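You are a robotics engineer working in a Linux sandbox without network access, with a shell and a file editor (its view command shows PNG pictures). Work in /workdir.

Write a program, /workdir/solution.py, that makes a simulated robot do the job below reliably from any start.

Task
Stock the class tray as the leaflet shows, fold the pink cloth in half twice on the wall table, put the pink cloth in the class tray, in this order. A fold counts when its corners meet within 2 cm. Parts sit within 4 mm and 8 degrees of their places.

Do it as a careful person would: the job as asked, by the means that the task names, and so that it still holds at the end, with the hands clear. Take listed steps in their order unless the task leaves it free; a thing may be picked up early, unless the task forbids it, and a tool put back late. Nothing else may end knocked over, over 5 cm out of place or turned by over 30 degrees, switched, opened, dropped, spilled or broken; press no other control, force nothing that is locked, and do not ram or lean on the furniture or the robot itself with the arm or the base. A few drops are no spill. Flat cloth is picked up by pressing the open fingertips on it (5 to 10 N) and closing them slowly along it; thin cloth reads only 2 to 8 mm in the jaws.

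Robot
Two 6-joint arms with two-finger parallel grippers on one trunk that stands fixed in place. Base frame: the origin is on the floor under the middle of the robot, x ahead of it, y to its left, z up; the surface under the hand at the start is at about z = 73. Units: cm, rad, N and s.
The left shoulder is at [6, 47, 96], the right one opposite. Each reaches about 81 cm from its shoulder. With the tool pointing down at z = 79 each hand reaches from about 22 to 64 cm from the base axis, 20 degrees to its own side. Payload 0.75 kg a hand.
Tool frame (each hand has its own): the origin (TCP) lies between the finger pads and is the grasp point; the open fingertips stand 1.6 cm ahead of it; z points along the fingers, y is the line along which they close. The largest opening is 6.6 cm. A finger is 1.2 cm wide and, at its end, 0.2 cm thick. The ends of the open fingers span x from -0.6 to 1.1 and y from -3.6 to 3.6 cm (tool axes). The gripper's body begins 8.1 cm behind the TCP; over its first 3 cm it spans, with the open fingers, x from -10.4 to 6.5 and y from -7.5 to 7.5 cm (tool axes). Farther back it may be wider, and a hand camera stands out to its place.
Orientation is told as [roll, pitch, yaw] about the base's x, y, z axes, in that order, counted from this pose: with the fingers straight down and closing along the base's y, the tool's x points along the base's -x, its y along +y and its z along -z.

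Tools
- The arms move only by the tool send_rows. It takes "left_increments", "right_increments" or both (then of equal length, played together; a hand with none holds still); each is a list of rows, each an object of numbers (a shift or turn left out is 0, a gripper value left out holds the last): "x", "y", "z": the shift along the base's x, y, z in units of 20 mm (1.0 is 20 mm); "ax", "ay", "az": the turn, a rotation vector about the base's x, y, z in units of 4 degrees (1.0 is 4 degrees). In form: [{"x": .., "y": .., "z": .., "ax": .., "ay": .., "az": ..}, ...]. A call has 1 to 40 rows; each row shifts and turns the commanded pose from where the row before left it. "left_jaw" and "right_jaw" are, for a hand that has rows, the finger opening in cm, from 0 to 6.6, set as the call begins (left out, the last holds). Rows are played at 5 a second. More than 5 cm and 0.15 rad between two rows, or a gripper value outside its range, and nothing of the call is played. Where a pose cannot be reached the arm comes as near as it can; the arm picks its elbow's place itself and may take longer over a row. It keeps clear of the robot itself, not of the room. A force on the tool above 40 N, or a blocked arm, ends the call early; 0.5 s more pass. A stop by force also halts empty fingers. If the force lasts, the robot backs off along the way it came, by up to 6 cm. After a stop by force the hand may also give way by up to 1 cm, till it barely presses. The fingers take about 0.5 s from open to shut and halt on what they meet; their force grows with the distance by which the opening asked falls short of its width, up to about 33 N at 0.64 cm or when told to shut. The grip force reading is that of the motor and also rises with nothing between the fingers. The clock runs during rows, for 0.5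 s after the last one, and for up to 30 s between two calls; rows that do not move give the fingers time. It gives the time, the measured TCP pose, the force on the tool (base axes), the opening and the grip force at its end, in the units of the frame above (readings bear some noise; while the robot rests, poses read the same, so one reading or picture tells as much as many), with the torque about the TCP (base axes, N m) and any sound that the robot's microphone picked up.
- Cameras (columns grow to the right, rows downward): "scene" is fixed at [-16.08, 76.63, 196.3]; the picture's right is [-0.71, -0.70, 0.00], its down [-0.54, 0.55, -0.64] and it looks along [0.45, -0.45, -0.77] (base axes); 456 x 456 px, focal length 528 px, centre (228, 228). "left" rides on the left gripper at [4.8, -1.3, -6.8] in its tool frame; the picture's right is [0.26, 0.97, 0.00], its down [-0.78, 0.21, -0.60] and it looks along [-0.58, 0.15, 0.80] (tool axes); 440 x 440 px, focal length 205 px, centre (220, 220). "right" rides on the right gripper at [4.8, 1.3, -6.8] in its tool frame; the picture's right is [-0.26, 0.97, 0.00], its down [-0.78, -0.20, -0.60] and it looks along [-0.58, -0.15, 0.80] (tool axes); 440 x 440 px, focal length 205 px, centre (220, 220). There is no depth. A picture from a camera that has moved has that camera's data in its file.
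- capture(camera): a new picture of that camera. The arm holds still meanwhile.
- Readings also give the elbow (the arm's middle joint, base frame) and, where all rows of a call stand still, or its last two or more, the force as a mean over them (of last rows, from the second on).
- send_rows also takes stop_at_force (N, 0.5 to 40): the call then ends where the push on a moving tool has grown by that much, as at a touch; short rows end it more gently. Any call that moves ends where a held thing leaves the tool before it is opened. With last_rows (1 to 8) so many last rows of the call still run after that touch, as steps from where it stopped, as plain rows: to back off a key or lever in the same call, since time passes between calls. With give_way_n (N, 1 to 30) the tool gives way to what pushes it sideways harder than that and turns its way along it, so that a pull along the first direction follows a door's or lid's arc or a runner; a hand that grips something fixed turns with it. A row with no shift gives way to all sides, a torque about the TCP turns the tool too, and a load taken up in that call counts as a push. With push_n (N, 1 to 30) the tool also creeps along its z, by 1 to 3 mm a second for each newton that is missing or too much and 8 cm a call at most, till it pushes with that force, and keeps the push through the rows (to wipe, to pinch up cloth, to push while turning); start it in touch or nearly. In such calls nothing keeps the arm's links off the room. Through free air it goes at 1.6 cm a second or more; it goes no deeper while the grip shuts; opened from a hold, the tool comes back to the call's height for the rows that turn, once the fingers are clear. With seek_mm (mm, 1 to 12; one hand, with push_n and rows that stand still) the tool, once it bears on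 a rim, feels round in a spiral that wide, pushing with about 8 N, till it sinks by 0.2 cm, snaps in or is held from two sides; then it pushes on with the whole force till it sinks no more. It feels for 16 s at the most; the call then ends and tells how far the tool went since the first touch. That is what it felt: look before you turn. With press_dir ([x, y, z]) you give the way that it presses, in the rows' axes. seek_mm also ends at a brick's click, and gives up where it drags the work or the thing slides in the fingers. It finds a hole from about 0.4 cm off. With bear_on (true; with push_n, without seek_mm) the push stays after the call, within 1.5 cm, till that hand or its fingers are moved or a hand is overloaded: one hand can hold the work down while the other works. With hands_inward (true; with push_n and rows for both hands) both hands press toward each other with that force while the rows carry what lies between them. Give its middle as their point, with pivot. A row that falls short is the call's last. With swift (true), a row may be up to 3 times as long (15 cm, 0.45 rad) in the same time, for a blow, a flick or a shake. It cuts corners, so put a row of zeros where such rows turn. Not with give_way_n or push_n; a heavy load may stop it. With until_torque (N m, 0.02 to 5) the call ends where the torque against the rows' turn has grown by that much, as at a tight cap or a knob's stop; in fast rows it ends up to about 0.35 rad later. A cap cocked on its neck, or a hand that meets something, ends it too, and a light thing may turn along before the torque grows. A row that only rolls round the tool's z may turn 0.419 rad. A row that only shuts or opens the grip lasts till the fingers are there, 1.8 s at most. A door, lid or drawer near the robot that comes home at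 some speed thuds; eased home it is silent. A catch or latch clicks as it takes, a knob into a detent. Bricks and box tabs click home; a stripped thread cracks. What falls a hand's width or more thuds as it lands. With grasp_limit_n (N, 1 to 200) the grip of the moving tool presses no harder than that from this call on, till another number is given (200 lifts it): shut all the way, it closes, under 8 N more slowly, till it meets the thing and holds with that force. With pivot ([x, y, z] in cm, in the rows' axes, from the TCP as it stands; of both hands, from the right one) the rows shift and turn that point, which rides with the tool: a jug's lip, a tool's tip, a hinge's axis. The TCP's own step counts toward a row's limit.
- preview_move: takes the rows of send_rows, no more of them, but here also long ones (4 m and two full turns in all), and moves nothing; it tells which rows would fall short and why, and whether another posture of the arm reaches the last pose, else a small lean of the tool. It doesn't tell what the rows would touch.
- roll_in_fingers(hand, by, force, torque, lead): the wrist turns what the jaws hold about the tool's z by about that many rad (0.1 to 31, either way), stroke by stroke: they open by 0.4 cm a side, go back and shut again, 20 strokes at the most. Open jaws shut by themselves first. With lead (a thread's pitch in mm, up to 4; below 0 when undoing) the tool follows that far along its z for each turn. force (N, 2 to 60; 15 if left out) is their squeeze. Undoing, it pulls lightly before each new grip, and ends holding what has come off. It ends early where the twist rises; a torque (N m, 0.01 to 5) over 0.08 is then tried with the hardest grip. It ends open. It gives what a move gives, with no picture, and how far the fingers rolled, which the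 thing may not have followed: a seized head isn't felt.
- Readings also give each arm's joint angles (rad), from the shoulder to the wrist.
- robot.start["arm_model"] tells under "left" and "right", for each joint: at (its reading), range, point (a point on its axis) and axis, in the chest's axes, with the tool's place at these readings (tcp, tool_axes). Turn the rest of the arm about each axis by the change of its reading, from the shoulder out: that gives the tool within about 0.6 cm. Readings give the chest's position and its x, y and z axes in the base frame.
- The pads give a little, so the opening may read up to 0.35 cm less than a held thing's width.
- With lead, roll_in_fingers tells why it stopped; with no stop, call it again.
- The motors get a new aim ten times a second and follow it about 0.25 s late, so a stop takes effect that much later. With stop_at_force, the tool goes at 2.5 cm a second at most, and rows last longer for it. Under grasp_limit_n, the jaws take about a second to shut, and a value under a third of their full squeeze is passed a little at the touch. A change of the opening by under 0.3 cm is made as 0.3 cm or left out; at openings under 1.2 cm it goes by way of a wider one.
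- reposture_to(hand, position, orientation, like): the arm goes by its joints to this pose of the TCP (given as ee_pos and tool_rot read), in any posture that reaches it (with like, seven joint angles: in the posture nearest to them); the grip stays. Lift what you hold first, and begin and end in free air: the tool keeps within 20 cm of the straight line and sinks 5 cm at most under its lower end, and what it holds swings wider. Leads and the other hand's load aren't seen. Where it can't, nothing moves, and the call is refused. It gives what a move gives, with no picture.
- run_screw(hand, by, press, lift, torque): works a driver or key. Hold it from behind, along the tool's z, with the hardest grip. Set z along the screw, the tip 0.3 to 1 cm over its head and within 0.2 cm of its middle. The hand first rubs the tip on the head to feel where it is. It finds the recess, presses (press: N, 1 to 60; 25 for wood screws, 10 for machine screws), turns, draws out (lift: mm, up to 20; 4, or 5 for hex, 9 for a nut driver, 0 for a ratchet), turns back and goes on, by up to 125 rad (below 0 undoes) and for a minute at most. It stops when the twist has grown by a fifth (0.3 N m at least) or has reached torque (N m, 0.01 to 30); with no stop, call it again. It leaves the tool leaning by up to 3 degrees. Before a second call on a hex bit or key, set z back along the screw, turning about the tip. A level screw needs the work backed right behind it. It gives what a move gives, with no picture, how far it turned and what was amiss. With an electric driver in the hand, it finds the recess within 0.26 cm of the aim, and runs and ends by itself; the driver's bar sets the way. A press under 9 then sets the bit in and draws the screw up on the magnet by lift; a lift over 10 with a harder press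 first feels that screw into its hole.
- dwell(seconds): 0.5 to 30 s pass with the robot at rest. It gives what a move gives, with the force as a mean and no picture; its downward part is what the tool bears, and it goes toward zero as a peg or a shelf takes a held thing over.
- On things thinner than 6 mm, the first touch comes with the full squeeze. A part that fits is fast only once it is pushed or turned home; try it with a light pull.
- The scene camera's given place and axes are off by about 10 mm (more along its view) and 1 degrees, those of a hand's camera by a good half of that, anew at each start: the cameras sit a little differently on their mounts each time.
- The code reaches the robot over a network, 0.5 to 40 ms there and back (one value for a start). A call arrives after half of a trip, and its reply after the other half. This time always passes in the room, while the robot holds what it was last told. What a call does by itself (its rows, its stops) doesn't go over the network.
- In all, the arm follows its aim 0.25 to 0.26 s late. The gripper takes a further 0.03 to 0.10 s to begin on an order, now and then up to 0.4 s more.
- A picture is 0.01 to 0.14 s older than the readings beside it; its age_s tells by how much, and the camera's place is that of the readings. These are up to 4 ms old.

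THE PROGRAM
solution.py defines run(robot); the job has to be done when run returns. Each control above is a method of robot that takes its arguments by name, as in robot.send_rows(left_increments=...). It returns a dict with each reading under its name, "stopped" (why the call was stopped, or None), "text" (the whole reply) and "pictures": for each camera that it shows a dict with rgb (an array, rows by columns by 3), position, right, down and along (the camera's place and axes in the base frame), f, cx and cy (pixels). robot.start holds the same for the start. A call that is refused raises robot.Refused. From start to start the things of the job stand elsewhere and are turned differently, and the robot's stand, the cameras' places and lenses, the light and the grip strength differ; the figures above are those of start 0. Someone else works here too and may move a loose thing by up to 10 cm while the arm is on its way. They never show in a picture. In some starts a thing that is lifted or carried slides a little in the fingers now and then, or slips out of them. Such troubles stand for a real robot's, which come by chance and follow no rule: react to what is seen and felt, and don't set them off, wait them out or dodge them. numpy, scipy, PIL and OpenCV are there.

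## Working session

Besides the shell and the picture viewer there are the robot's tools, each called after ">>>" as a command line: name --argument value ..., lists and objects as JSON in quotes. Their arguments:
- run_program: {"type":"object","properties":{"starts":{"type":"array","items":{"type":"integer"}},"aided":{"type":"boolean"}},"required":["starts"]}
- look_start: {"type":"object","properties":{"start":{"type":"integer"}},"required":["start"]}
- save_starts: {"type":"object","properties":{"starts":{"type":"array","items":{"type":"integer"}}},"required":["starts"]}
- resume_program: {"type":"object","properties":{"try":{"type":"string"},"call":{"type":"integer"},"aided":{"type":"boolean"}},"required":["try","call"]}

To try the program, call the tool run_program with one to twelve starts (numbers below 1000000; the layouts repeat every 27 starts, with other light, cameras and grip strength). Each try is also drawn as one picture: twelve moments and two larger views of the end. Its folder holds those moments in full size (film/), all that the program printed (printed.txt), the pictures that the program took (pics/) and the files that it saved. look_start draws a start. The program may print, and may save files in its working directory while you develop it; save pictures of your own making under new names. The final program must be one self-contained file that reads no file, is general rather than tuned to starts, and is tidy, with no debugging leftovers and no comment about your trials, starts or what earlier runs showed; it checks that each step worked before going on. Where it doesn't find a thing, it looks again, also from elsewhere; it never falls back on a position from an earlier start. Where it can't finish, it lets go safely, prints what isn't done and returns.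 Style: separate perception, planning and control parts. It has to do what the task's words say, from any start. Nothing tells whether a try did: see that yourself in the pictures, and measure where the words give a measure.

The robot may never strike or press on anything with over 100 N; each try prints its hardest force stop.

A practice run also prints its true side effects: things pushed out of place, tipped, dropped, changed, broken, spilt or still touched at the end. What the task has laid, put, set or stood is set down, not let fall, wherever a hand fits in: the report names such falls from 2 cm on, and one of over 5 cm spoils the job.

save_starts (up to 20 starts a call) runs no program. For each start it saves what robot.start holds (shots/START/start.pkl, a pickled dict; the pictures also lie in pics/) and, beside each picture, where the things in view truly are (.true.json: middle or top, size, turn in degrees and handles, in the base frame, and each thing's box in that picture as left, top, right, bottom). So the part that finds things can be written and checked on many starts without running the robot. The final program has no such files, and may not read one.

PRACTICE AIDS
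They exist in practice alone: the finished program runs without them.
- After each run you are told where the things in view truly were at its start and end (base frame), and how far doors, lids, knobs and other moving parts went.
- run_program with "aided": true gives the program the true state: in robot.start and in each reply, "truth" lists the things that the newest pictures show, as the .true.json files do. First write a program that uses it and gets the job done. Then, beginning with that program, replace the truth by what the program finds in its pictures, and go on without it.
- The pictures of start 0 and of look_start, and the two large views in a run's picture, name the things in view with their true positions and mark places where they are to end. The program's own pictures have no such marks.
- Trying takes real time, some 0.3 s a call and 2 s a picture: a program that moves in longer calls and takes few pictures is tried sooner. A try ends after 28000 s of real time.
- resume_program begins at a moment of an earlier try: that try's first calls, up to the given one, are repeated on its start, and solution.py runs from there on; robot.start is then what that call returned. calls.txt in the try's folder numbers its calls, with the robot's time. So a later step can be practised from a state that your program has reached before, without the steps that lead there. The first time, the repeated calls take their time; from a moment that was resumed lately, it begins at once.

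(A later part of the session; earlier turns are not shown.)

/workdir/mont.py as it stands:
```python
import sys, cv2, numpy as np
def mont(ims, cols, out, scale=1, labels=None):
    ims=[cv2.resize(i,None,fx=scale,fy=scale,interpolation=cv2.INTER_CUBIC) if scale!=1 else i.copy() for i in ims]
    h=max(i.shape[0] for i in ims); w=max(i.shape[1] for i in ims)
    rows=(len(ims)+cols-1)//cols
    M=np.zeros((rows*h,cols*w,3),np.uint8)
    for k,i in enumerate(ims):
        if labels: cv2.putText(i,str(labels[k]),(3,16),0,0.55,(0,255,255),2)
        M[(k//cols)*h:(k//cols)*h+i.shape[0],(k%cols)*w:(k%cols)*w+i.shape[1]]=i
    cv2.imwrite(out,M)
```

>>> run_program --starts '[0,3,4,12]' --aided true

```text
start 0: the program ran to its end; ended at 314 s after 265 calls; force stops 0; side effects: none; picture: runs/047_start0/film.png
truly, at the start (base frame, cm): class tray middle [53.4, -29.7, 76.4], turned -93.0 degrees; ribbon spool middle [43.7, 37.9, 74.5], turned 152.0 degrees; ribbon spool middle [48.1, 51.1, 74.2], turned -62.0 degrees; ribbon spool middle [45.3, 25.8, 73.9], turned 90.0 degrees; ribbon spool middle [36.4, 48.5, 74.4], turned -161.0 degrees; ribbon spool middle [73.2, 49.2, 73.9], turned -35.0 degrees; stamen tube middle [35.3, 34.2, 76.4], turned -33.0 degrees; stamen tube middle [38.0, 26.5, 73.9], turned 175.0 degrees; stamen tube middle [51.9, 33.8, 77.0], turned -110.0 degrees; stamen tube middle [72.5, 34.0, 76.4], turned -66.0 degrees; tint pot middle [57.7, 36.3, 75.7], turned -70.0 degrees; tint pot middle [59.5, 43.9, 75.7], turned 123.0 degrees; pink cloth middle [49.1, 2.8, 73.1], its own corners [[35.4, 19.5, 73.1], [35.0, -13.7, 73.1], [62.6, -13.5, 73.1], [63.2, 18.7, 73.1]], 98% lying open; wall table top [56.0, 5.0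, 73.0], turned -90.0 degrees; class tray top [47.6, -29.4, 73.5], turned -93.0 degrees
truly, at the end (base frame, cm): class tray middle [52.6, -30.1, 76.4], turned -93.0 degrees; ribbon spool middle [68.1, -21.7, 76.9], turned 130.0 degrees; ribbon spool middle [48.1, 51.1, 74.2], turned -62.0 degrees; ribbon spool middle [36.4, 48.5, 74.4], turned -161.0 degrees; ribbon spool middle [73.2, 49.2, 73.9], turned -35.0 degrees; stamen tube middle [61.1, -23.6, 77.2], turned -80.0 degrees; stamen tube middle [38.0, 26.5, 73.9], turned 175.0 degrees; stamen tube middle [41.8, 3.7, 73.9], turned 150.0 degrees; tint pot middle [66.7, -28.6, 75.9], turned -116.0 degrees; tint pot middle [59.5, 43.9, 75.7], turned 123.0 degrees; pink cloth middle [49.1, 2.8, 73.1], its own corners [[35.4, 19.7, 73.1], [34.9, -13.7, 73.1], [62.6, -13.4, 73.1], [63.2, 18.7, 73.1]], 98% lying open; wall table top [56.0, 5.0, 73.0], turned -90.0 degrees; class tray top [46.9, -29.8, 73.5], turned -93.0 degrees; parts board middle [52.2, 39.5, 74.1], turned -90.0 degrees; leaflet middle [72.6, 7.3, 87.7], turned -88.0 degrees

start 3: the program ran to its end; ended at 355 s after 274 calls; force stops 0; side effects: none; picture: runs/047_start3/film.png
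truly, at the start (base frame, cm): class tray middle [51.9, -31.5, 76.4], turned -90.0 degrees; ribbon spool middle [51.1, 30.3, 74.5], turned -39.0 degrees; ribbon spool middle [44.3, 42.1, 74.5], turned 59.0 degrees; ribbon spool middle [42.8, 28.4, 74.3], turned -56.0 degrees; ribbon spool middle [66.1, 29.9, 73.9], turned 19.0 degrees; ribbon spool middle [69.2, 39.4, 73.9], turned 43.0 degrees; stamen tube middle [31.8, 31.0, 77.0], turned -46.0 degrees; stamen tube middle [36.4, 29.8, 77.0], turned 139.0 degrees; stamen tube middle [48.9, 51.8, 76.4], turned -14.0 degrees; stamen tube middle [69.7, 50.4, 76.4], turned -81.0 degrees; tint pot middle [33.9, 52.8, 75.1], turned 10.0 degrees; tint pot middle [42.3, 52.1, 75.1], turned -87.0 degrees; pink cloth middle [45.5, 3.9, 73.1], its own corners [[30.0, 19.0, 73.1], [33.2, -14.1, 73.1], [60.7, -10.8, 73.1], [57.8, 21.2, 73.1]], 99% lying open; wall table top [51.1, 5.0, 73.0], turned -90.0 degrees; class tray top [46.1, -31.5, 73.5], turned -90.0 degrees; parts board middle [46.7, 38.9, 74.1], turned -90.0 degrees
truly, at the end (base frame, cm): class tray middle [52.7, -31.2, 76.4], turned -91.0 degrees; ribbon spool middle [66.3, -23.5, 74.7], turned 0.0 degrees; ribbon spool middle [44.3, 42.1, 74.5], turned 59.0 degrees; ribbon spool middle [42.8, 28.4, 74.3], turned -56.0 degrees; ribbon spool middle [66.1, 29.9, 73.9], turned 19.0 degrees; ribbon spool middle [69.2, 39.4, 73.9], turned 43.0 degrees; stamen tube middle [62.7, -23.5, 77.2], turned -103.0 degrees; stamen tube middle [36.4, 29.8, 77.0], turned 139.0 degrees; stamen tube middle [48.9, 51.8, 76.4], turned -14.0 degrees; stamen tube middle [60.8, -38.2, 77.2], turned -102.0 degrees; tint pot middle [66.8, -29.1, 75.9], turned -23.0 degrees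; tint pot middle [42.3, 52.1, 75.1], turned -87.0 degrees; pink cloth middle [41.0, -7.0, 73.5], its own corners [[24.4, -8.5, 68.7], [30.5, -13.5, 73.1], [56.3, -12.5, 73.1], [40.8, 11.8, 73.1]], 67% lying open; wall table top [51.1, 5.0, 73.0], turned -90.0 degrees; class tray top [46.9, -31.1, 73.5], turned -91.0 degrees; parts board middle [46.7, 38.9, 74.1], turned -90.0 degrees

start 4: the program ran to its end; ended at 149 s after 120 calls; force stops 0; side effects: none; picture: runs/047_start4/film.png
truly, at the start (base frame, cm): class tray middle [55.1, -29.8, 76.4], turned -89.0 degrees; ribbon spool middle [72.6, 33.5, 73.9], turned -86.0 degrees; ribbon spool middle [46.5, 51.0, 74.2], turned -174.0 degrees; ribbon spool middle [37.5, 48.3, 74.5], turned 25.0 degrees; ribbon spool middle [55.9, 44.5, 74.5], turned 57.0 degrees; ribbon spool middle [55.8, 30.5, 74.5], turned 140.0 degrees; stamen tube middle [56.1, 36.4, 77.0], turned -92.0 degrees; stamen tube middle [64.4, 52.2, 76.4], turned 81.0 degrees; stamen tube middle [33.4, 34.4, 76.4], turned 56.0 degrees; stamen tube middle [57.7, 52.2, 76.4], turned 152.0 degrees; tint pot middle [73.7, 43.4, 75.1], turned -152.0 degrees; tint pot middle [72.5, 52.7, 75.1], turned -40.0 degrees; pink cloth middle [48.2, 8.0, 73.1], its own corners [[34.5, 24.7, 73.1], [34.1, -8.5, 73.1], [61.8, -8.3, 73.1], [62.3, 23.9, 73.1]], 98% lying open; wall table top [56.0, 5.0, 73.0], turned -90.0 degrees; class tray top [49.4, -29.9, 73.5], turned -89.0 degrees
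truly, at the end (base frame, cm): class tray middle [56.3, -29.3, 76.4], turned -88.0 degrees; ribbon spool middle [73.9, 42.3, 73.9], turned -81.0 degrees; ribbon spool middle [46.5, 51.0, 74.2], turned -174.0 degrees; ribbon spool middle [37.5, 48.3, 74.5], turned 25.0 degrees; ribbon spool middle [55.9, 44.5, 74.5], turned 57.0 degrees; ribbon spool middle [55.8, 30.5, 74.5], turned 140.0 degrees; stamen tube middle [64.4, 52.2, 76.4], turned 81.0 degrees; stamen tube middle [33.4, 34.4, 76.4], turned 56.0 degrees; stamen tube middle [57.7, 52.2, 76.4], turned 152.0 degrees; tint pot middle [70.9, -22.5, 75.1], turned -22.0 degrees; tint pot middle [72.5, 52.7, 75.1], turned -40.0 degrees; pink cloth middle [48.2, 8.0, 73.1], its own corners [[34.5, 24.7, 73.1], [34.1, -8.5, 73.1], [61.8, -8.3, 73.1], [62.3, 23.9, 73.1]], 98% lying open; wall table top [56.0, 5.0, 73.0], turned -90.0 degrees; class tray top [50.5, -29.5, 73.5], turned -88.0 degrees; parts board middle [52.2, 39.5, 74.1], turned -90.0 degrees; leaflet middle [72.5, 6.7, 87.7], turned -91.0 degrees

start 12: the program ran to its end; ended at 60 s after 61 calls; force stops 0; side effects: none; picture: runs/047_start12/film.png
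truly, at the start (base frame, cm): class tray middle [48.2, -35.5, 76.4], turned -86.0 degrees; ribbon spool middle [29.8, 34.9, 74.2], turned -11.0 degrees; ribbon spool middle [48.6, 43.4, 74.5], turned -15.0 degrees; ribbon spool middle [38.6, 43.8, 74.5], turned 76.0 degrees; ribbon spool middle [47.7, 31.3, 74.5], turned 166.0 degrees; ribbon spool middle [31.6, 21.9, 73.9], turned 3.0 degrees; stamen tube middle [41.2, 49.6, 76.4], turned -75.0 degrees; stamen tube middle [55.3, 27.0, 77.0], turned -83.0 degrees; stamen tube middle [59.6, 34.5, 77.0], turned -83.0 degrees; stamen tube middle [62.9, 47.8, 76.4], turned 81.0 degrees; tint pot middle [66.5, 26.0, 75.1], turned 36.0 degrees; tint pot middle [37.4, 34.1, 75.7], turned 118.0 degrees; pink cloth middle [43.4, -0.2, 73.1], its own corners [[29.8, 16.6, 73.1], [29.2, -16.6, 73.1], [56.8, -16.5, 73.1], [57.6, 15.6, 73.1]], 99% lying open; wall table top [51.0, 0.0, 73.0], turned -90.0 degrees; class tray top [42.4, -36.0, 73.5], turned -86.0 degrees; parts board middle [47.2, 34.5, 74.1], turned -90.0 degrees
truly, at the end (base frame, cm): class tray middle [48.2, -35.5, 76.4], turned -86.0 degrees; ribbon spool middle [29.8, 34.9, 74.2], turned -11.0 degrees; ribbon spool middle [48.6, 43.4, 74.5], turned -15.0 degrees; ribbon spool middle [38.6, 43.8, 74.5], turned 76.0 degrees; ribbon spool middle [47.7, 31.3, 74.5], turned 166.0 degrees; ribbon spool middle [31.6, 21.9, 73.9], turned 3.0 degrees; stamen tube middle [41.2, 49.6, 76.4], turned -75.0 degrees; stamen tube middle [55.3, 27.0, 77.0], turned -83.0 degrees; stamen tube middle [59.6, 34.5, 77.0], turned -83.0 degrees; stamen tube middle [62.9, 47.8, 76.4], turned 81.0 degrees; tint pot middle [66.5, 26.0, 75.1], turned 36.0 degrees; tint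 pot middle [37.4, 34.1, 75.7], turned 118.0 degrees; pink cloth middle [43.4, -0.2, 73.1], its own corners [[29.8, 16.6, 73.1], [29.2, -16.6, 73.1], [56.8, -16.5, 73.1], [57.6, 15.6, 73.1]], 99% lying open; class tray top [42.4, -36.0, 73.5], turned -86.0 degrees; parts board middle [47.2, 34.5, 74.1], turned -90.0 degrees; leaflet middle [67.9, 0.0, 87.7], turned -88.0 degrees
```

```bash
cd /workdir; ls runs | tail -4; cat runs/047_start0/out.txt | cut -c1-230
```

```text
047_start0
047_start12
047_start3
047_start4
room 63 [ 32.2 -45.   73. ] 0.97 11 [-0.48  0.13 -0.24  1.51  0.58  3.87] [-0.2   0.07 -0.32  0.58  0.72  0.75]
pick left purple pot [57.73 36.19 75.59] cost 0.2 lean 15 az -9 open 4.8
  65 sight [57.74 36.19 75.46] fit 0.69 true-est [-0.04  0.11  0.24] 0
  67 sight [57.78 36.17 75.49] fit 0.75 true-est [-0.08  0.13  0.21] 0
  at [ 0.07 -0.02  0.02]
  width 2.51 33.30
  75 held [39.28 -0.03 77.93] fit 0.74 [-0.13  0.05 -0.03] 1.16 [0.49 0.05 1.65] true-est [-0.18  0.33  0.37] 1
  down [ 0.12 -0.04 -0.09] [ 3.  -2.9  2.7]
pick right purple pot [39.04  0.21 75.01] cost 0.8 lean 30 az 40 open 4.8
  82 sight [39.17  0.54 74.77] fit 0.69 true-est [-0.17 -0.04  0.43] 0
  84 sight [39.24  0.55 74.79] fit 0.77 true-est [-0.24 -0.05  0.41] 0
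  at [-0.04  0.06 -0.01]
  width 2.54 32.50
insert purple pot cost 0.8 lean 29 az 30 open 4.8
  91 held [ 67.54 -28.32  83.91] fit 0.88 [-0.02 -0.04 -0.04] 0.57 [ 0.63 -0.04  1.54] true-est [-0.04 -0.08 -0.01] 2
  miss [ 0.21 -0.25  6.62] tilt [-0.18  0.24] tray 0.82
  96 held [ 67.58 -28.13  79.07] fit 0.82 [ 0.03 -0.03 -0.04] 1.21 [ 0.66 -0.07  1.51] true-est [-0.08 -0.07  0.03] 2
  miss [ 0.14 -0.01  1.82] tilt [-0.91  1.24] tray 0.61
  101 held [ 66.95 -28.36  77.98] fit 0.69 [ 0.38 -0.01 -0.53] 3.58 [ 1.04 -0.08  0.98] true-est [ 0.45  0.26 -0.28] 1
  miss [-0.62 -0.3   0.79] tilt [3.05 0.58] tray 0.68
  105 held [ 68.   -27.83  77.67] fit 0.85 [-0.37  0.02  0.51] 3.50 [ 0.67 -0.06  1.49] true-est [-0.1  -0.07  0.03] 1
  miss [0.61 0.36 0.48] tilt [-3.18 -0.93] tray 0.57
  109 held [ 67.31 -28.16  77.24] fit 0.85 [-0.01 -0.01  0.01] 0.65 [ 0.66 -0.07  1.5 ] true-est [-0.11 -0.04  0.06] 2
  miss [-0.13 -0.06  0.04] tilt [-0.3   0.34] tray 0.68
  113 held [ 67.54 -28.14  77.93] fit 0.77 [ 0.02  0.01 -0.03] 0.90 [ 0.68 -0.07  1.46] true-est [-0.04  0.04 -0.03] 2
  miss [0.02 0.06 0.72] tilt [ 0.72 -0.87] tray 0.67
  entered [ 0.12 -0.02  0.06] [1.7 0.3 4. ]
  home [ 0.15 -0.02  0.24] [-14.5  -3.5   6. ]
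  121 seated [ 67.47 -28.16  75.91] fit 0.77 true-est [-0.07 -0.04 -0.01] 0
pick left green spool [43.74 37.8  74.37] cost 0.9 lean 11 az -25 open 6.6
  123 sight [43.67 37.78 74.62] fit 0.79 true-est [ 0.03  0.12 -0.12] 0
  125 sight [43.63 37.76 74.59] fit 0.76 true-est [ 0.07  0.14 -0.09] 0
  at [-0.08  0.05  0.08]
  width 4.28 32.80
  131 held [39.    0.13 76.6 ] fit 0.74 [-0.   -0.01  0.09] 1.45 [ 0.28 -0.01  1.43] true-est [0.1  0.17 0.1 ] 1
  down [-0.04  0.06 -0.14] [-1.3  3.6  6. ]
pick right green spool [38.86  0.32 73.61] cost 7.2 lean 25 az 51 open 6.6
  138 sight [38.98  0.35 73.92] fit 0.82 true-est [0.02 0.05 0.08] 0
  140 sight [38.99  0.32 73.88] fit 0.78 true-est [0.01 0.08 0.12] 0
  at [0.02 0.11 0.02]
  width 4.43 32.70
insert green spool cost 6.1 lean 26 az 50 open 6.6
  146 held [ 67.32 -22.6   82.36] fit 0.67 [-0.11 -0.01  0.11] 0.66 [ 0.64 -0.01  1.59] true-est [ 0.08 -0.1  -0.06] 0
  miss [ 0.05 -0.12  1.58] tilt [ 0.32 -0.55] tray 0.67
  151 held [ 67.21 -22.44  82.68] fit 0.68 [ 0.03  0.02 -0.05] 0.49 [0.67 0.01 1.54] true-est [ 0.09 -0.06 -0.08] 1
  miss [-0.04  0.02  1.9 ] tilt [ 0.77 -0.11] tray 0.67
  156 held [ 67.5  -22.46  81.66] fit 0.70 [ 0. -0. -0.] 0.14 [0.68 0.01 1.54] true-est [ 0.1  -0.04 -0.16] 1
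  miss [0.23 0.04 0.87] tilt [-0.56 -0.3 ] tray 0.67
  160 held [ 67.48 -22.4   81.65] fit 0.69 [ 0.  0. -0.] 0.08 [0.68 0.01 1.54] true-est [ 0.12 -0.   -0.15] 1
  miss [0.22 0.1  0.88] tilt [-0.73 -0.16] tray 0.67
  164 held [ 67.21 -22.37  81.4 ] fit 0.68 [-0. -0.  0.] 0.07 [0.68 0.   1.54] true-est [ 0.09 -0.03 -0.1 ] 1
  miss [-0.05  0.11  0.59] tilt [ 0.15 -0.11] tray 0.67
  168 held [ 67.1  -22.58  81.15] fit 0.68 [-0.02 -0.    0.04] 0.31 [0.65 0.   1.58] true-est [ 0.1  -0.02 -0.05] 1
  miss [-0.15 -0.1   0.36] tilt [ 0.52 -0.07] tray 0.67
  entered [ 0.19 -0.09  0.37] [-20.8  -5.8   2.4]
STOP 173 stopped in row 3 (right hand): it sank and bears again, or is held from two sides; the commanded pose is now the measured one
  seek [ 0.58  0.23 -0.37] t: 194.1 left_ee_pos: [35.84, 42.13, 98.12] left_tool_rot: [0.026, -0.011, -0.244] left_contact_force: [-1.3, 0.7, -0.5] left_mean force: [2.86, -0.62, -0.97] left_torque: [-0.1, -0.06, 0.01] left_width:
  home [0.98 0.32 2.97] [-8.3 -2.6  7.5]
  177 seated [ 67.23 -22.51  74.7 ] fit 0.68 true-est [1.07 0.61 2.2 ] 70
pick left black tube [35.32 34.02 76.26] cost 0.6 lean 10 az -27 open 3.9
  179 sight [35.44 33.97 76.12] fit 0.66 true-est [-0.14  0.23  0.28] 0
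  181 sight [35.42 33.98 76.18] fit 0.68 true-est [-0.12  0.22  0.22] 0
  at [-0.02 -0.    0.15]
  width 1.64 32.60
  191 held [39.16 -0.17 78.95] fit 0.85 [-0.16  0.02 -0.05] 0.51 [0.54 0.02 3.23] true-est [-0.06  0.27  0.35] 1
  down [-0.05 -0.18 -0.38] [ 1.6 -2.8  4.4]
pick right black tube [38.82  0.18 75.89] cost 0.1 lean 25 az 51 open 3.9
  198 sight [38.99  0.43 75.96] fit 0.85 true-est [-0.19 -0.13  0.54] 0
  200 sight [38.95  0.38 76.06] fit 0.82 true-est [-0.15 -0.08  0.44] 0
  at [-0.11  0.05 -0.03]
  width 1.64 32.40
insert black tube cost 0.0 lean 24 az 20 open 3.9
  207 held [ 62.2  -23.17  85.27] fit 0.64 [-0.17 -0.19  0.11] 2.27 [ 1.02 -0.19  3.02] true-est [-0.3  -0.03  0.23] 3
  miss [0.86 0.44 5.71] tilt [0.99 1.82] tray 0.91
  212 held [ 61.25 -23.64  80.93] fit 0.77 [-0.03  0.01  0.07] 2.48 [ 0.99 -0.18  3.09] true-est [-0.35 -0.16  0.27] 2
  miss [-0.05 -0.1   1.37] tilt [0.58 2.75] tray 0.91
  217 held [ 60.85 -23.79  80.16] fit 0.69 [ 0.27  0.07 -0.32] 1.39 [ 1.25 -0.1   2.77] true-est [ 0.05 -0.01  0.04] 3
  miss [-0.44 -0.11  0.61] tilt [0.89 0.76] tray 0.89
  221 held [ 61.79 -23.61  79.94] fit 0.78 [-0.25 -0.06  0.28] 1.58 [ 1.   -0.16  3.06] true-est [-0.39 -0.09  0.16] 4
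  miss [0.68 0.17 0.41] tilt [-2.11 -0.72] tray 0.93
  225 held [ 61.37 -23.63  80.01] fit 0.80 [ 0.    0.   -0.01] 0.08 [ 1.01 -0.16  3.04] true-est [-0.37 -0.17  0.19] 3
  miss [0.11 0.12 0.42] tilt [-0.52 -0.43] tray 0.91
  229 held [ 61.4  -23.61  80.07] fit 0.81 [-0.   -0.    0.01] 0.07 [ 1.   -0.17  3.05] true-est [-0.4  -0.09  0.23] 2
  miss [0.08 0.14 0.5 ] tilt [ 0.08 -0.24] tray 0.91
  entered [0.03 0.41 0.4 ] [-2.7 -0.9  7.8]
STOP 234 stopped in row 3 (right hand): it sank and bears again, or is held from two sides; the commanded pose is now the measured one
  seek [-0.23 -0.09 -1.46] t: 268.0 left_ee_pos: [35.81, 42.26, 97.95] left_tool_rot: [0.028, -0.005, -0.246] left_contact_force: [-0.5, 0.7, -0.3] left_mean force: [2.55, -0.74, -1.01] left_torque: [-0.07, -0.08, 0.02] left_width
  home [0.33 0.1  1.29] [-14.   -5.2   3.2]
  238 seated [ 61.29 -23.74  77.19] fit 0.81 true-est [-0.19  0.14  0.01] 0
pick left pink tube [72.56 33.89 76.33] cost 1.8 lean 41 az -30 open 3.9
  240 sight [72.3  33.95 76.38] fit 0.67 true-est [0.2  0.05 0.02] 0
  242 sight [72.38 33.93 76.33] fit 0.62 true-est [0.12 0.07 0.07] 0
  at [-0.04  0.04 -0.03]
  width 1.64 32.80
  252 held [39.16  0.13 78.96] fit 0.87 [-0.06 -0.05 -0.07] 2.38 [ 1.58 -0.05  2.57] true-est [0.04 0.17 0.14] 2
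  down [ 0.27 -0.28 -0.05] [-4.2  3.5  3.9]
pick right pink tube [39.29 -0.06 76.22] cost 0.1 lean 25 az 58 open 3.9
  259 sight [40.65  1.71 74.77] fit 0.37 true-est [ 1.15  1.99 -0.87] 89
  261 sight [40.7   1.78 74.46] fit 0.37 true-est [ 1.1   1.92 -0.56] 89
  at [-0.    0.01 -0.1 ]
  width 0.00 26.00
TROUBLE pink tube the fingers missed the pink tube
Traceback (most recent call last):
  File "solution.py", line 1658, in run
    try: go(robot)
         ~~^^^^^^^
  File "solution.py", line 1666, in go
    for i in (0,2,7,10): S.stock(P[i])
                         ~~~~~~~^^^^^^
  File "solution.py", line 1502, in stock
    if self.advance(part):
       ~~~~~~~~~~~~^^^^^^
  File "solution.py", line 1514, in advance
    self.insert(self.pick(self.right, found, grasp))
                ~~~~~~~~~^^^^^^^^^^^^^^^^^^^^^^^^^^
  File "solution.py", line 1547, in pick
    raise Trouble(f"the fingers missed the {part}")
<run_path>.Trouble: the fingers missed the pink tube

end 265 314.40 557.53 11.41
```

```bash
cd /workdir && cat runs/047_start12/out.txt | cut -c1-200; cat runs/047_start4/out.txt | cut -c1-170 | grep -v '^ *[~^]'| head -40; grep -v 'held\|miss\|sight' runs/047_start3/out.txt | cut -c1-150
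```

```text
room 61 [ 27.  -50.4  73. ] 0.94 11 [ 0.67 -0.43  0.06 -0.38  0.43 -1.7 ] [-0.43 -0.35  0.29  0.31  1.48 -1.76]
TROUBLE purple pot no hand can get at the purple pot
Traceback (most recent call last):
  File "solution.py", line 1658, in run
    try: go(robot)
         ~~^^^^^^^
  File "solution.py", line 1666, in go
    for i in (0,2,7,10): S.stock(P[i])
                         ~~~~~~~^^^^^^
  File "solution.py", line 1502, in stock
    if self.advance(part):
       ~~~~~~~~~~~~^^^^^^
  File "solution.py", line 1520, in advance
    raise Trouble(f"no hand can get at the {part}")
<run_path>.Trouble: no hand can get at the purple pot

end 61 59.50 98.02 4.17
room 61 [ 31.8 -45.   73. ] 0.99 11 [-1.1  -0.14  0.02  2.55  1.35 -2.12] [ 0.25  0.15 -0.32 -0.52  0.92  1.43]
pick left purple pot [73.46 43.53 75.  ] cost 1.6 lean 35 az 0 open 4.8
  63 sight [73.44 43.71 74.96] fit 0.77 true-est [ 0.26 -0.31  0.14] 0
  65 sight [73.46 43.68 75.05] fit 0.72 true-est [ 0.24 -0.28  0.05] 0
  at [-0.02  0.01 -0.09]
  width 2.46 32.90
  73 held [38.48  0.61 77.92] fit 0.88 [ 0.03 -0.01 -0.35] 4.26 [ 0.6  -0.01  1.07] true-est [ 0.32  0.09 -0.12] 1
  down [ 0.11 -0.06  0.13] [-4.2  8.3  6.6]
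pick right purple pot [38.89  0.4  75.15] cost 1.5 lean 30 az 70 open 4.8
  80 sight [38.69  0.78 74.9 ] fit 0.68 true-est [ 0.21 -0.18  0.3 ] 0
  82 sight [38.72  0.8  74.96] fit 0.79 true-est [ 0.18 -0.2   0.24] 0
  at [ 0.08 -0.05 -0.01]
  width 2.50 33.20
insert purple pot cost 1.4 lean 29 az 30 open 4.8
  88 held [ 69.08 -27.31  83.86] fit 0.89 [-0.09 -0.02 -0.06] 0.89 [ 0.66 -0.02  1.52] true-est [ 0.02 -0.19  0.14] 1
  miss [0.23 0.03 6.78] tilt [ 0.34 -0.34] tray 0.81
  90 held [ 68.9  -27.22  78.6 ] fit 0.80 [ 0.   -0.04 -0.  ] 0.52 [ 0.67 -0.06  1.52] true-est [ 0.   -0.18  0.1 ] 1
  miss [-0.06 -0.04  1.46] tilt [-0.93  0.15] tray 0.64
  95 held [ 68.7  -27.3   77.39] fit 0.86 [ 0.16  0.05 -0.2 ] 0.87 [ 0.83 -0.01  1.32] true-est [ 0.2  -0.1   0.01] 1
  miss [-0.26 -0.06  0.27] tilt [ 0.21 -0.02] tray 0.65
  99 held [ 68.53 -27.41  77.73] fit 0.67 [ 0.26 -0.03 -0.35] 2.90 [ 1.09 -0.04  0.97] true-est [ 0.57  0.21 -0.13] 2
  miss [-0.51 -0.16  0.62] tilt [ 3.18 -0.28] tray 0.63
  103 held [ 68.53 -27.3   77.9 ] fit 0.67 [ 0.25  0.17 -0.29] 0.76 [1.34 0.13 0.68] true-est [ 0.97  0.2  -0.3 ] 1
  miss [-0.62 -0.17  0.73] tilt [0.26 0.53] tray 0.61
  107 held [ 68.59 -27.28  77.87] fit 0.59 [ 0.29  0.16 -0.39] 1.62 [1.63 0.28 0.29] true-est [ 1.41  0.28 -0.47] 1
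  miss [-0.59 -0.15  0.72] tilt [1.88 0.91] tray 0.55
  entered [0.49 0.18 1.28] [-21.   -5.6   9.3]
  seek [1.   0.3  0.52] t: 138.5 left_ee_pos: [36.37, 42.24, 98.12] left_tool_rot: [0.037, -0.026, -0.162] left_contact_force: [2.0, -0.2, -1.0] left_mean force: [2.47, -
  home [0.43 0.64 1.84] [-16.8  -4.   12.3]
  116 seated [ 69.1  -27.14  75.86] fit 0.59 true-est [ 1.8   4.64 -0.76] 89
pick left green spool [72.32 33.65 73.93] cost 8.0 lean 40 az -40 open 6.6
  118 sight [72.25 33.74 74.12] fit 0.76 true-est [ 0.35 -0.24 -0.22] 0
  120 sight [72.25 33.74 74.12] fit 0.76 true-est [ 1.65  8.56 -0.22] 0
TROUBLE green spool the green spool is not where it was
most recent call last):
  File "solution.py", line 1658, in run
    try: go(robot)
  File "solution.py", line 1666, in go
    for i in (0,2,7,10): S.stock(P[i])
  File "solution.py", line 1502, in stock
room 61 [ 27.  -45.2  73. ] 0.96 11 [ 1.14  0.24 -0.07 -3.11  0.36  3.71] [-0.3   0.06 -0.17  0.91  1.26 -0.21]
pick left purple pot [33.74 52.92 74.83] cost 0.7 lean 10 az -49 open 4.8
  at [-0.1   0.08 -0.05]
  width 2.46 22.00
  down [ 0.1   0.03 -0.24] [ 3.7 -3.4  5.3]
pick right purple pot [36.58  0.15 74.6 ] cost 0.4 lean 25 az 61 open 4.8
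  at [-0.14 -0.05  0.  ]
  width 2.51 21.70
insert purple pot cost 0.4 lean 25 az 40 open 4.8
  entered [-0.12 -0.14 -0.04] [-15.4  -3.3   1.9]
  home [-0.05 -0.07 -0.1 ] [-17.8  -4.8   3.5]
  115 seated [ 65.55 -29.25  75.82] fit 0.65 true-est [0.45 0.05 0.08] 0
pick left green spool [50.93 30.36 74.33] cost 0.6 lean 14 az -20 open 6.6
  at [ 0.05 -0.04  0.02]
  width 4.50 22.20
  down [-0.01 -0.07  0.03] [ 0.9 -1.9  6.1]
pick right green spool [36.74 -0.08 74.05] cost 7.8 lean 35 az 0 open 6.6
  at [-0.05  0.08  0.05]
  width 4.42 21.30
insert green spool cost 6.4 lean 35 az 70 open 5.3
  entered [0.12 0.12 0.57] [-6.6 -2.7  5.4]
  seek [ 0.15  0.09 -1.33] t: 186.2 left_ee_pos: [35.8, 41.6, 98.09] left_tool_rot: [-0.054, -0.007, -0.19] left_contact_force: [5.2, -0.8, 3.3] left_
  home [0.79 0.3  2.56] [-21.4  -7.2   6. ]
  160 seated [ 66.26 -23.58  74.78] fit 0.71 true-est [ 0.44  0.38 -0.08] 0
pick left black tube [31.64 31.09 76.83] cost 0.6 lean 10 az -32 open 3.9
  at [-0.04  0.02 -0.06]
  width 1.67 22.40
  down [ 0.1  -0.1  -0.35] [ 4.  -5.5  5.8]
pick right black tube [36.62 -0.04 75.93] cost 0.1 lean 25 az 61 open 3.9
  at [ 0.02  0.04 -0.09]
  width 1.49 21.70
insert black tube cost 0.0 lean 27 az 19 open 3.9
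  entered [0.28 0.17 0.45] [-8.4 -2.7  3.7]
  seek [ 1.23  0.43 -2.38] t: 273.5 left_ee_pos: [35.77, 41.81, 97.74] left_tool_rot: [-0.047, -0.002, -0.194] left_contact_force: [2.4, -0.5, -0.7] l
  home [-0.17  0.2  -0.34] [-13.5  -6.    2.1]
  216 seated [ 61.05 -24.    77.12] fit 0.61 true-est [1.65 0.5  0.08] 0
pick left pink tube [69.64 50.45 76.11] cost 1.1 lean 40 az -19 open 3.9
  at [-0.07 -0.08  0.  ]
  width 1.67 22.00
  down [ 0.08  0.08 -0.37] [-5.4 14.   5.3]
pick right pink tube [36.82  0.01 76.14] cost 0.1 lean 25 az 61 open 3.9
  at [-0.04 -0.04 -0.05]
  width 1.66 22.00
insert pink tube cost 0.0 lean 25 az 10 open 3.9
  entered [0.19 0.1  0.04] [-11.   -1.6   2.8]
  home [-0.07  0.12  0.16] [3.8 1.4 6.6]
  274 seated [ 60.5  -38.13  77.14] fit 0.73 true-est [ 0.3  -0.07  0.06] 0
end 274 354.90 615.36 12.65
```

```bash
cd /workdir && cat > md.py <<'E'
import sys,glob,cv2,numpy as np
from mont import mont
# md.py run cols size n1 n2 ...  (crop: c0 c1 c2 c3 through env)
import os
run,cols,size=sys.argv[1],int(sys.argv[2]),int(sys.argv[3]);ims=[];L=[]
crop=list(map(int,os.environ.get('CROP','0 880 0 880').split()))
for n in sys.argv[4:]:
    r=run
    if ':' in n: r,n=n.split(':')
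    im=cv2.imread(f'runs/{r}/d{int(n):04d}.jpg')[crop[0]:crop[1],crop[2]:crop[3]];ims.append(cv2.resize(im,None,fx=size/im.shape[1],fy=size/im.shape[1],interpolation=cv2.INTER_AREA));L.append(n)
mont(ims,cols,'v/m.png',1,L)
E
python md.py 047_start0 2 700 105 168 229 252
```

```text
(no output)
```

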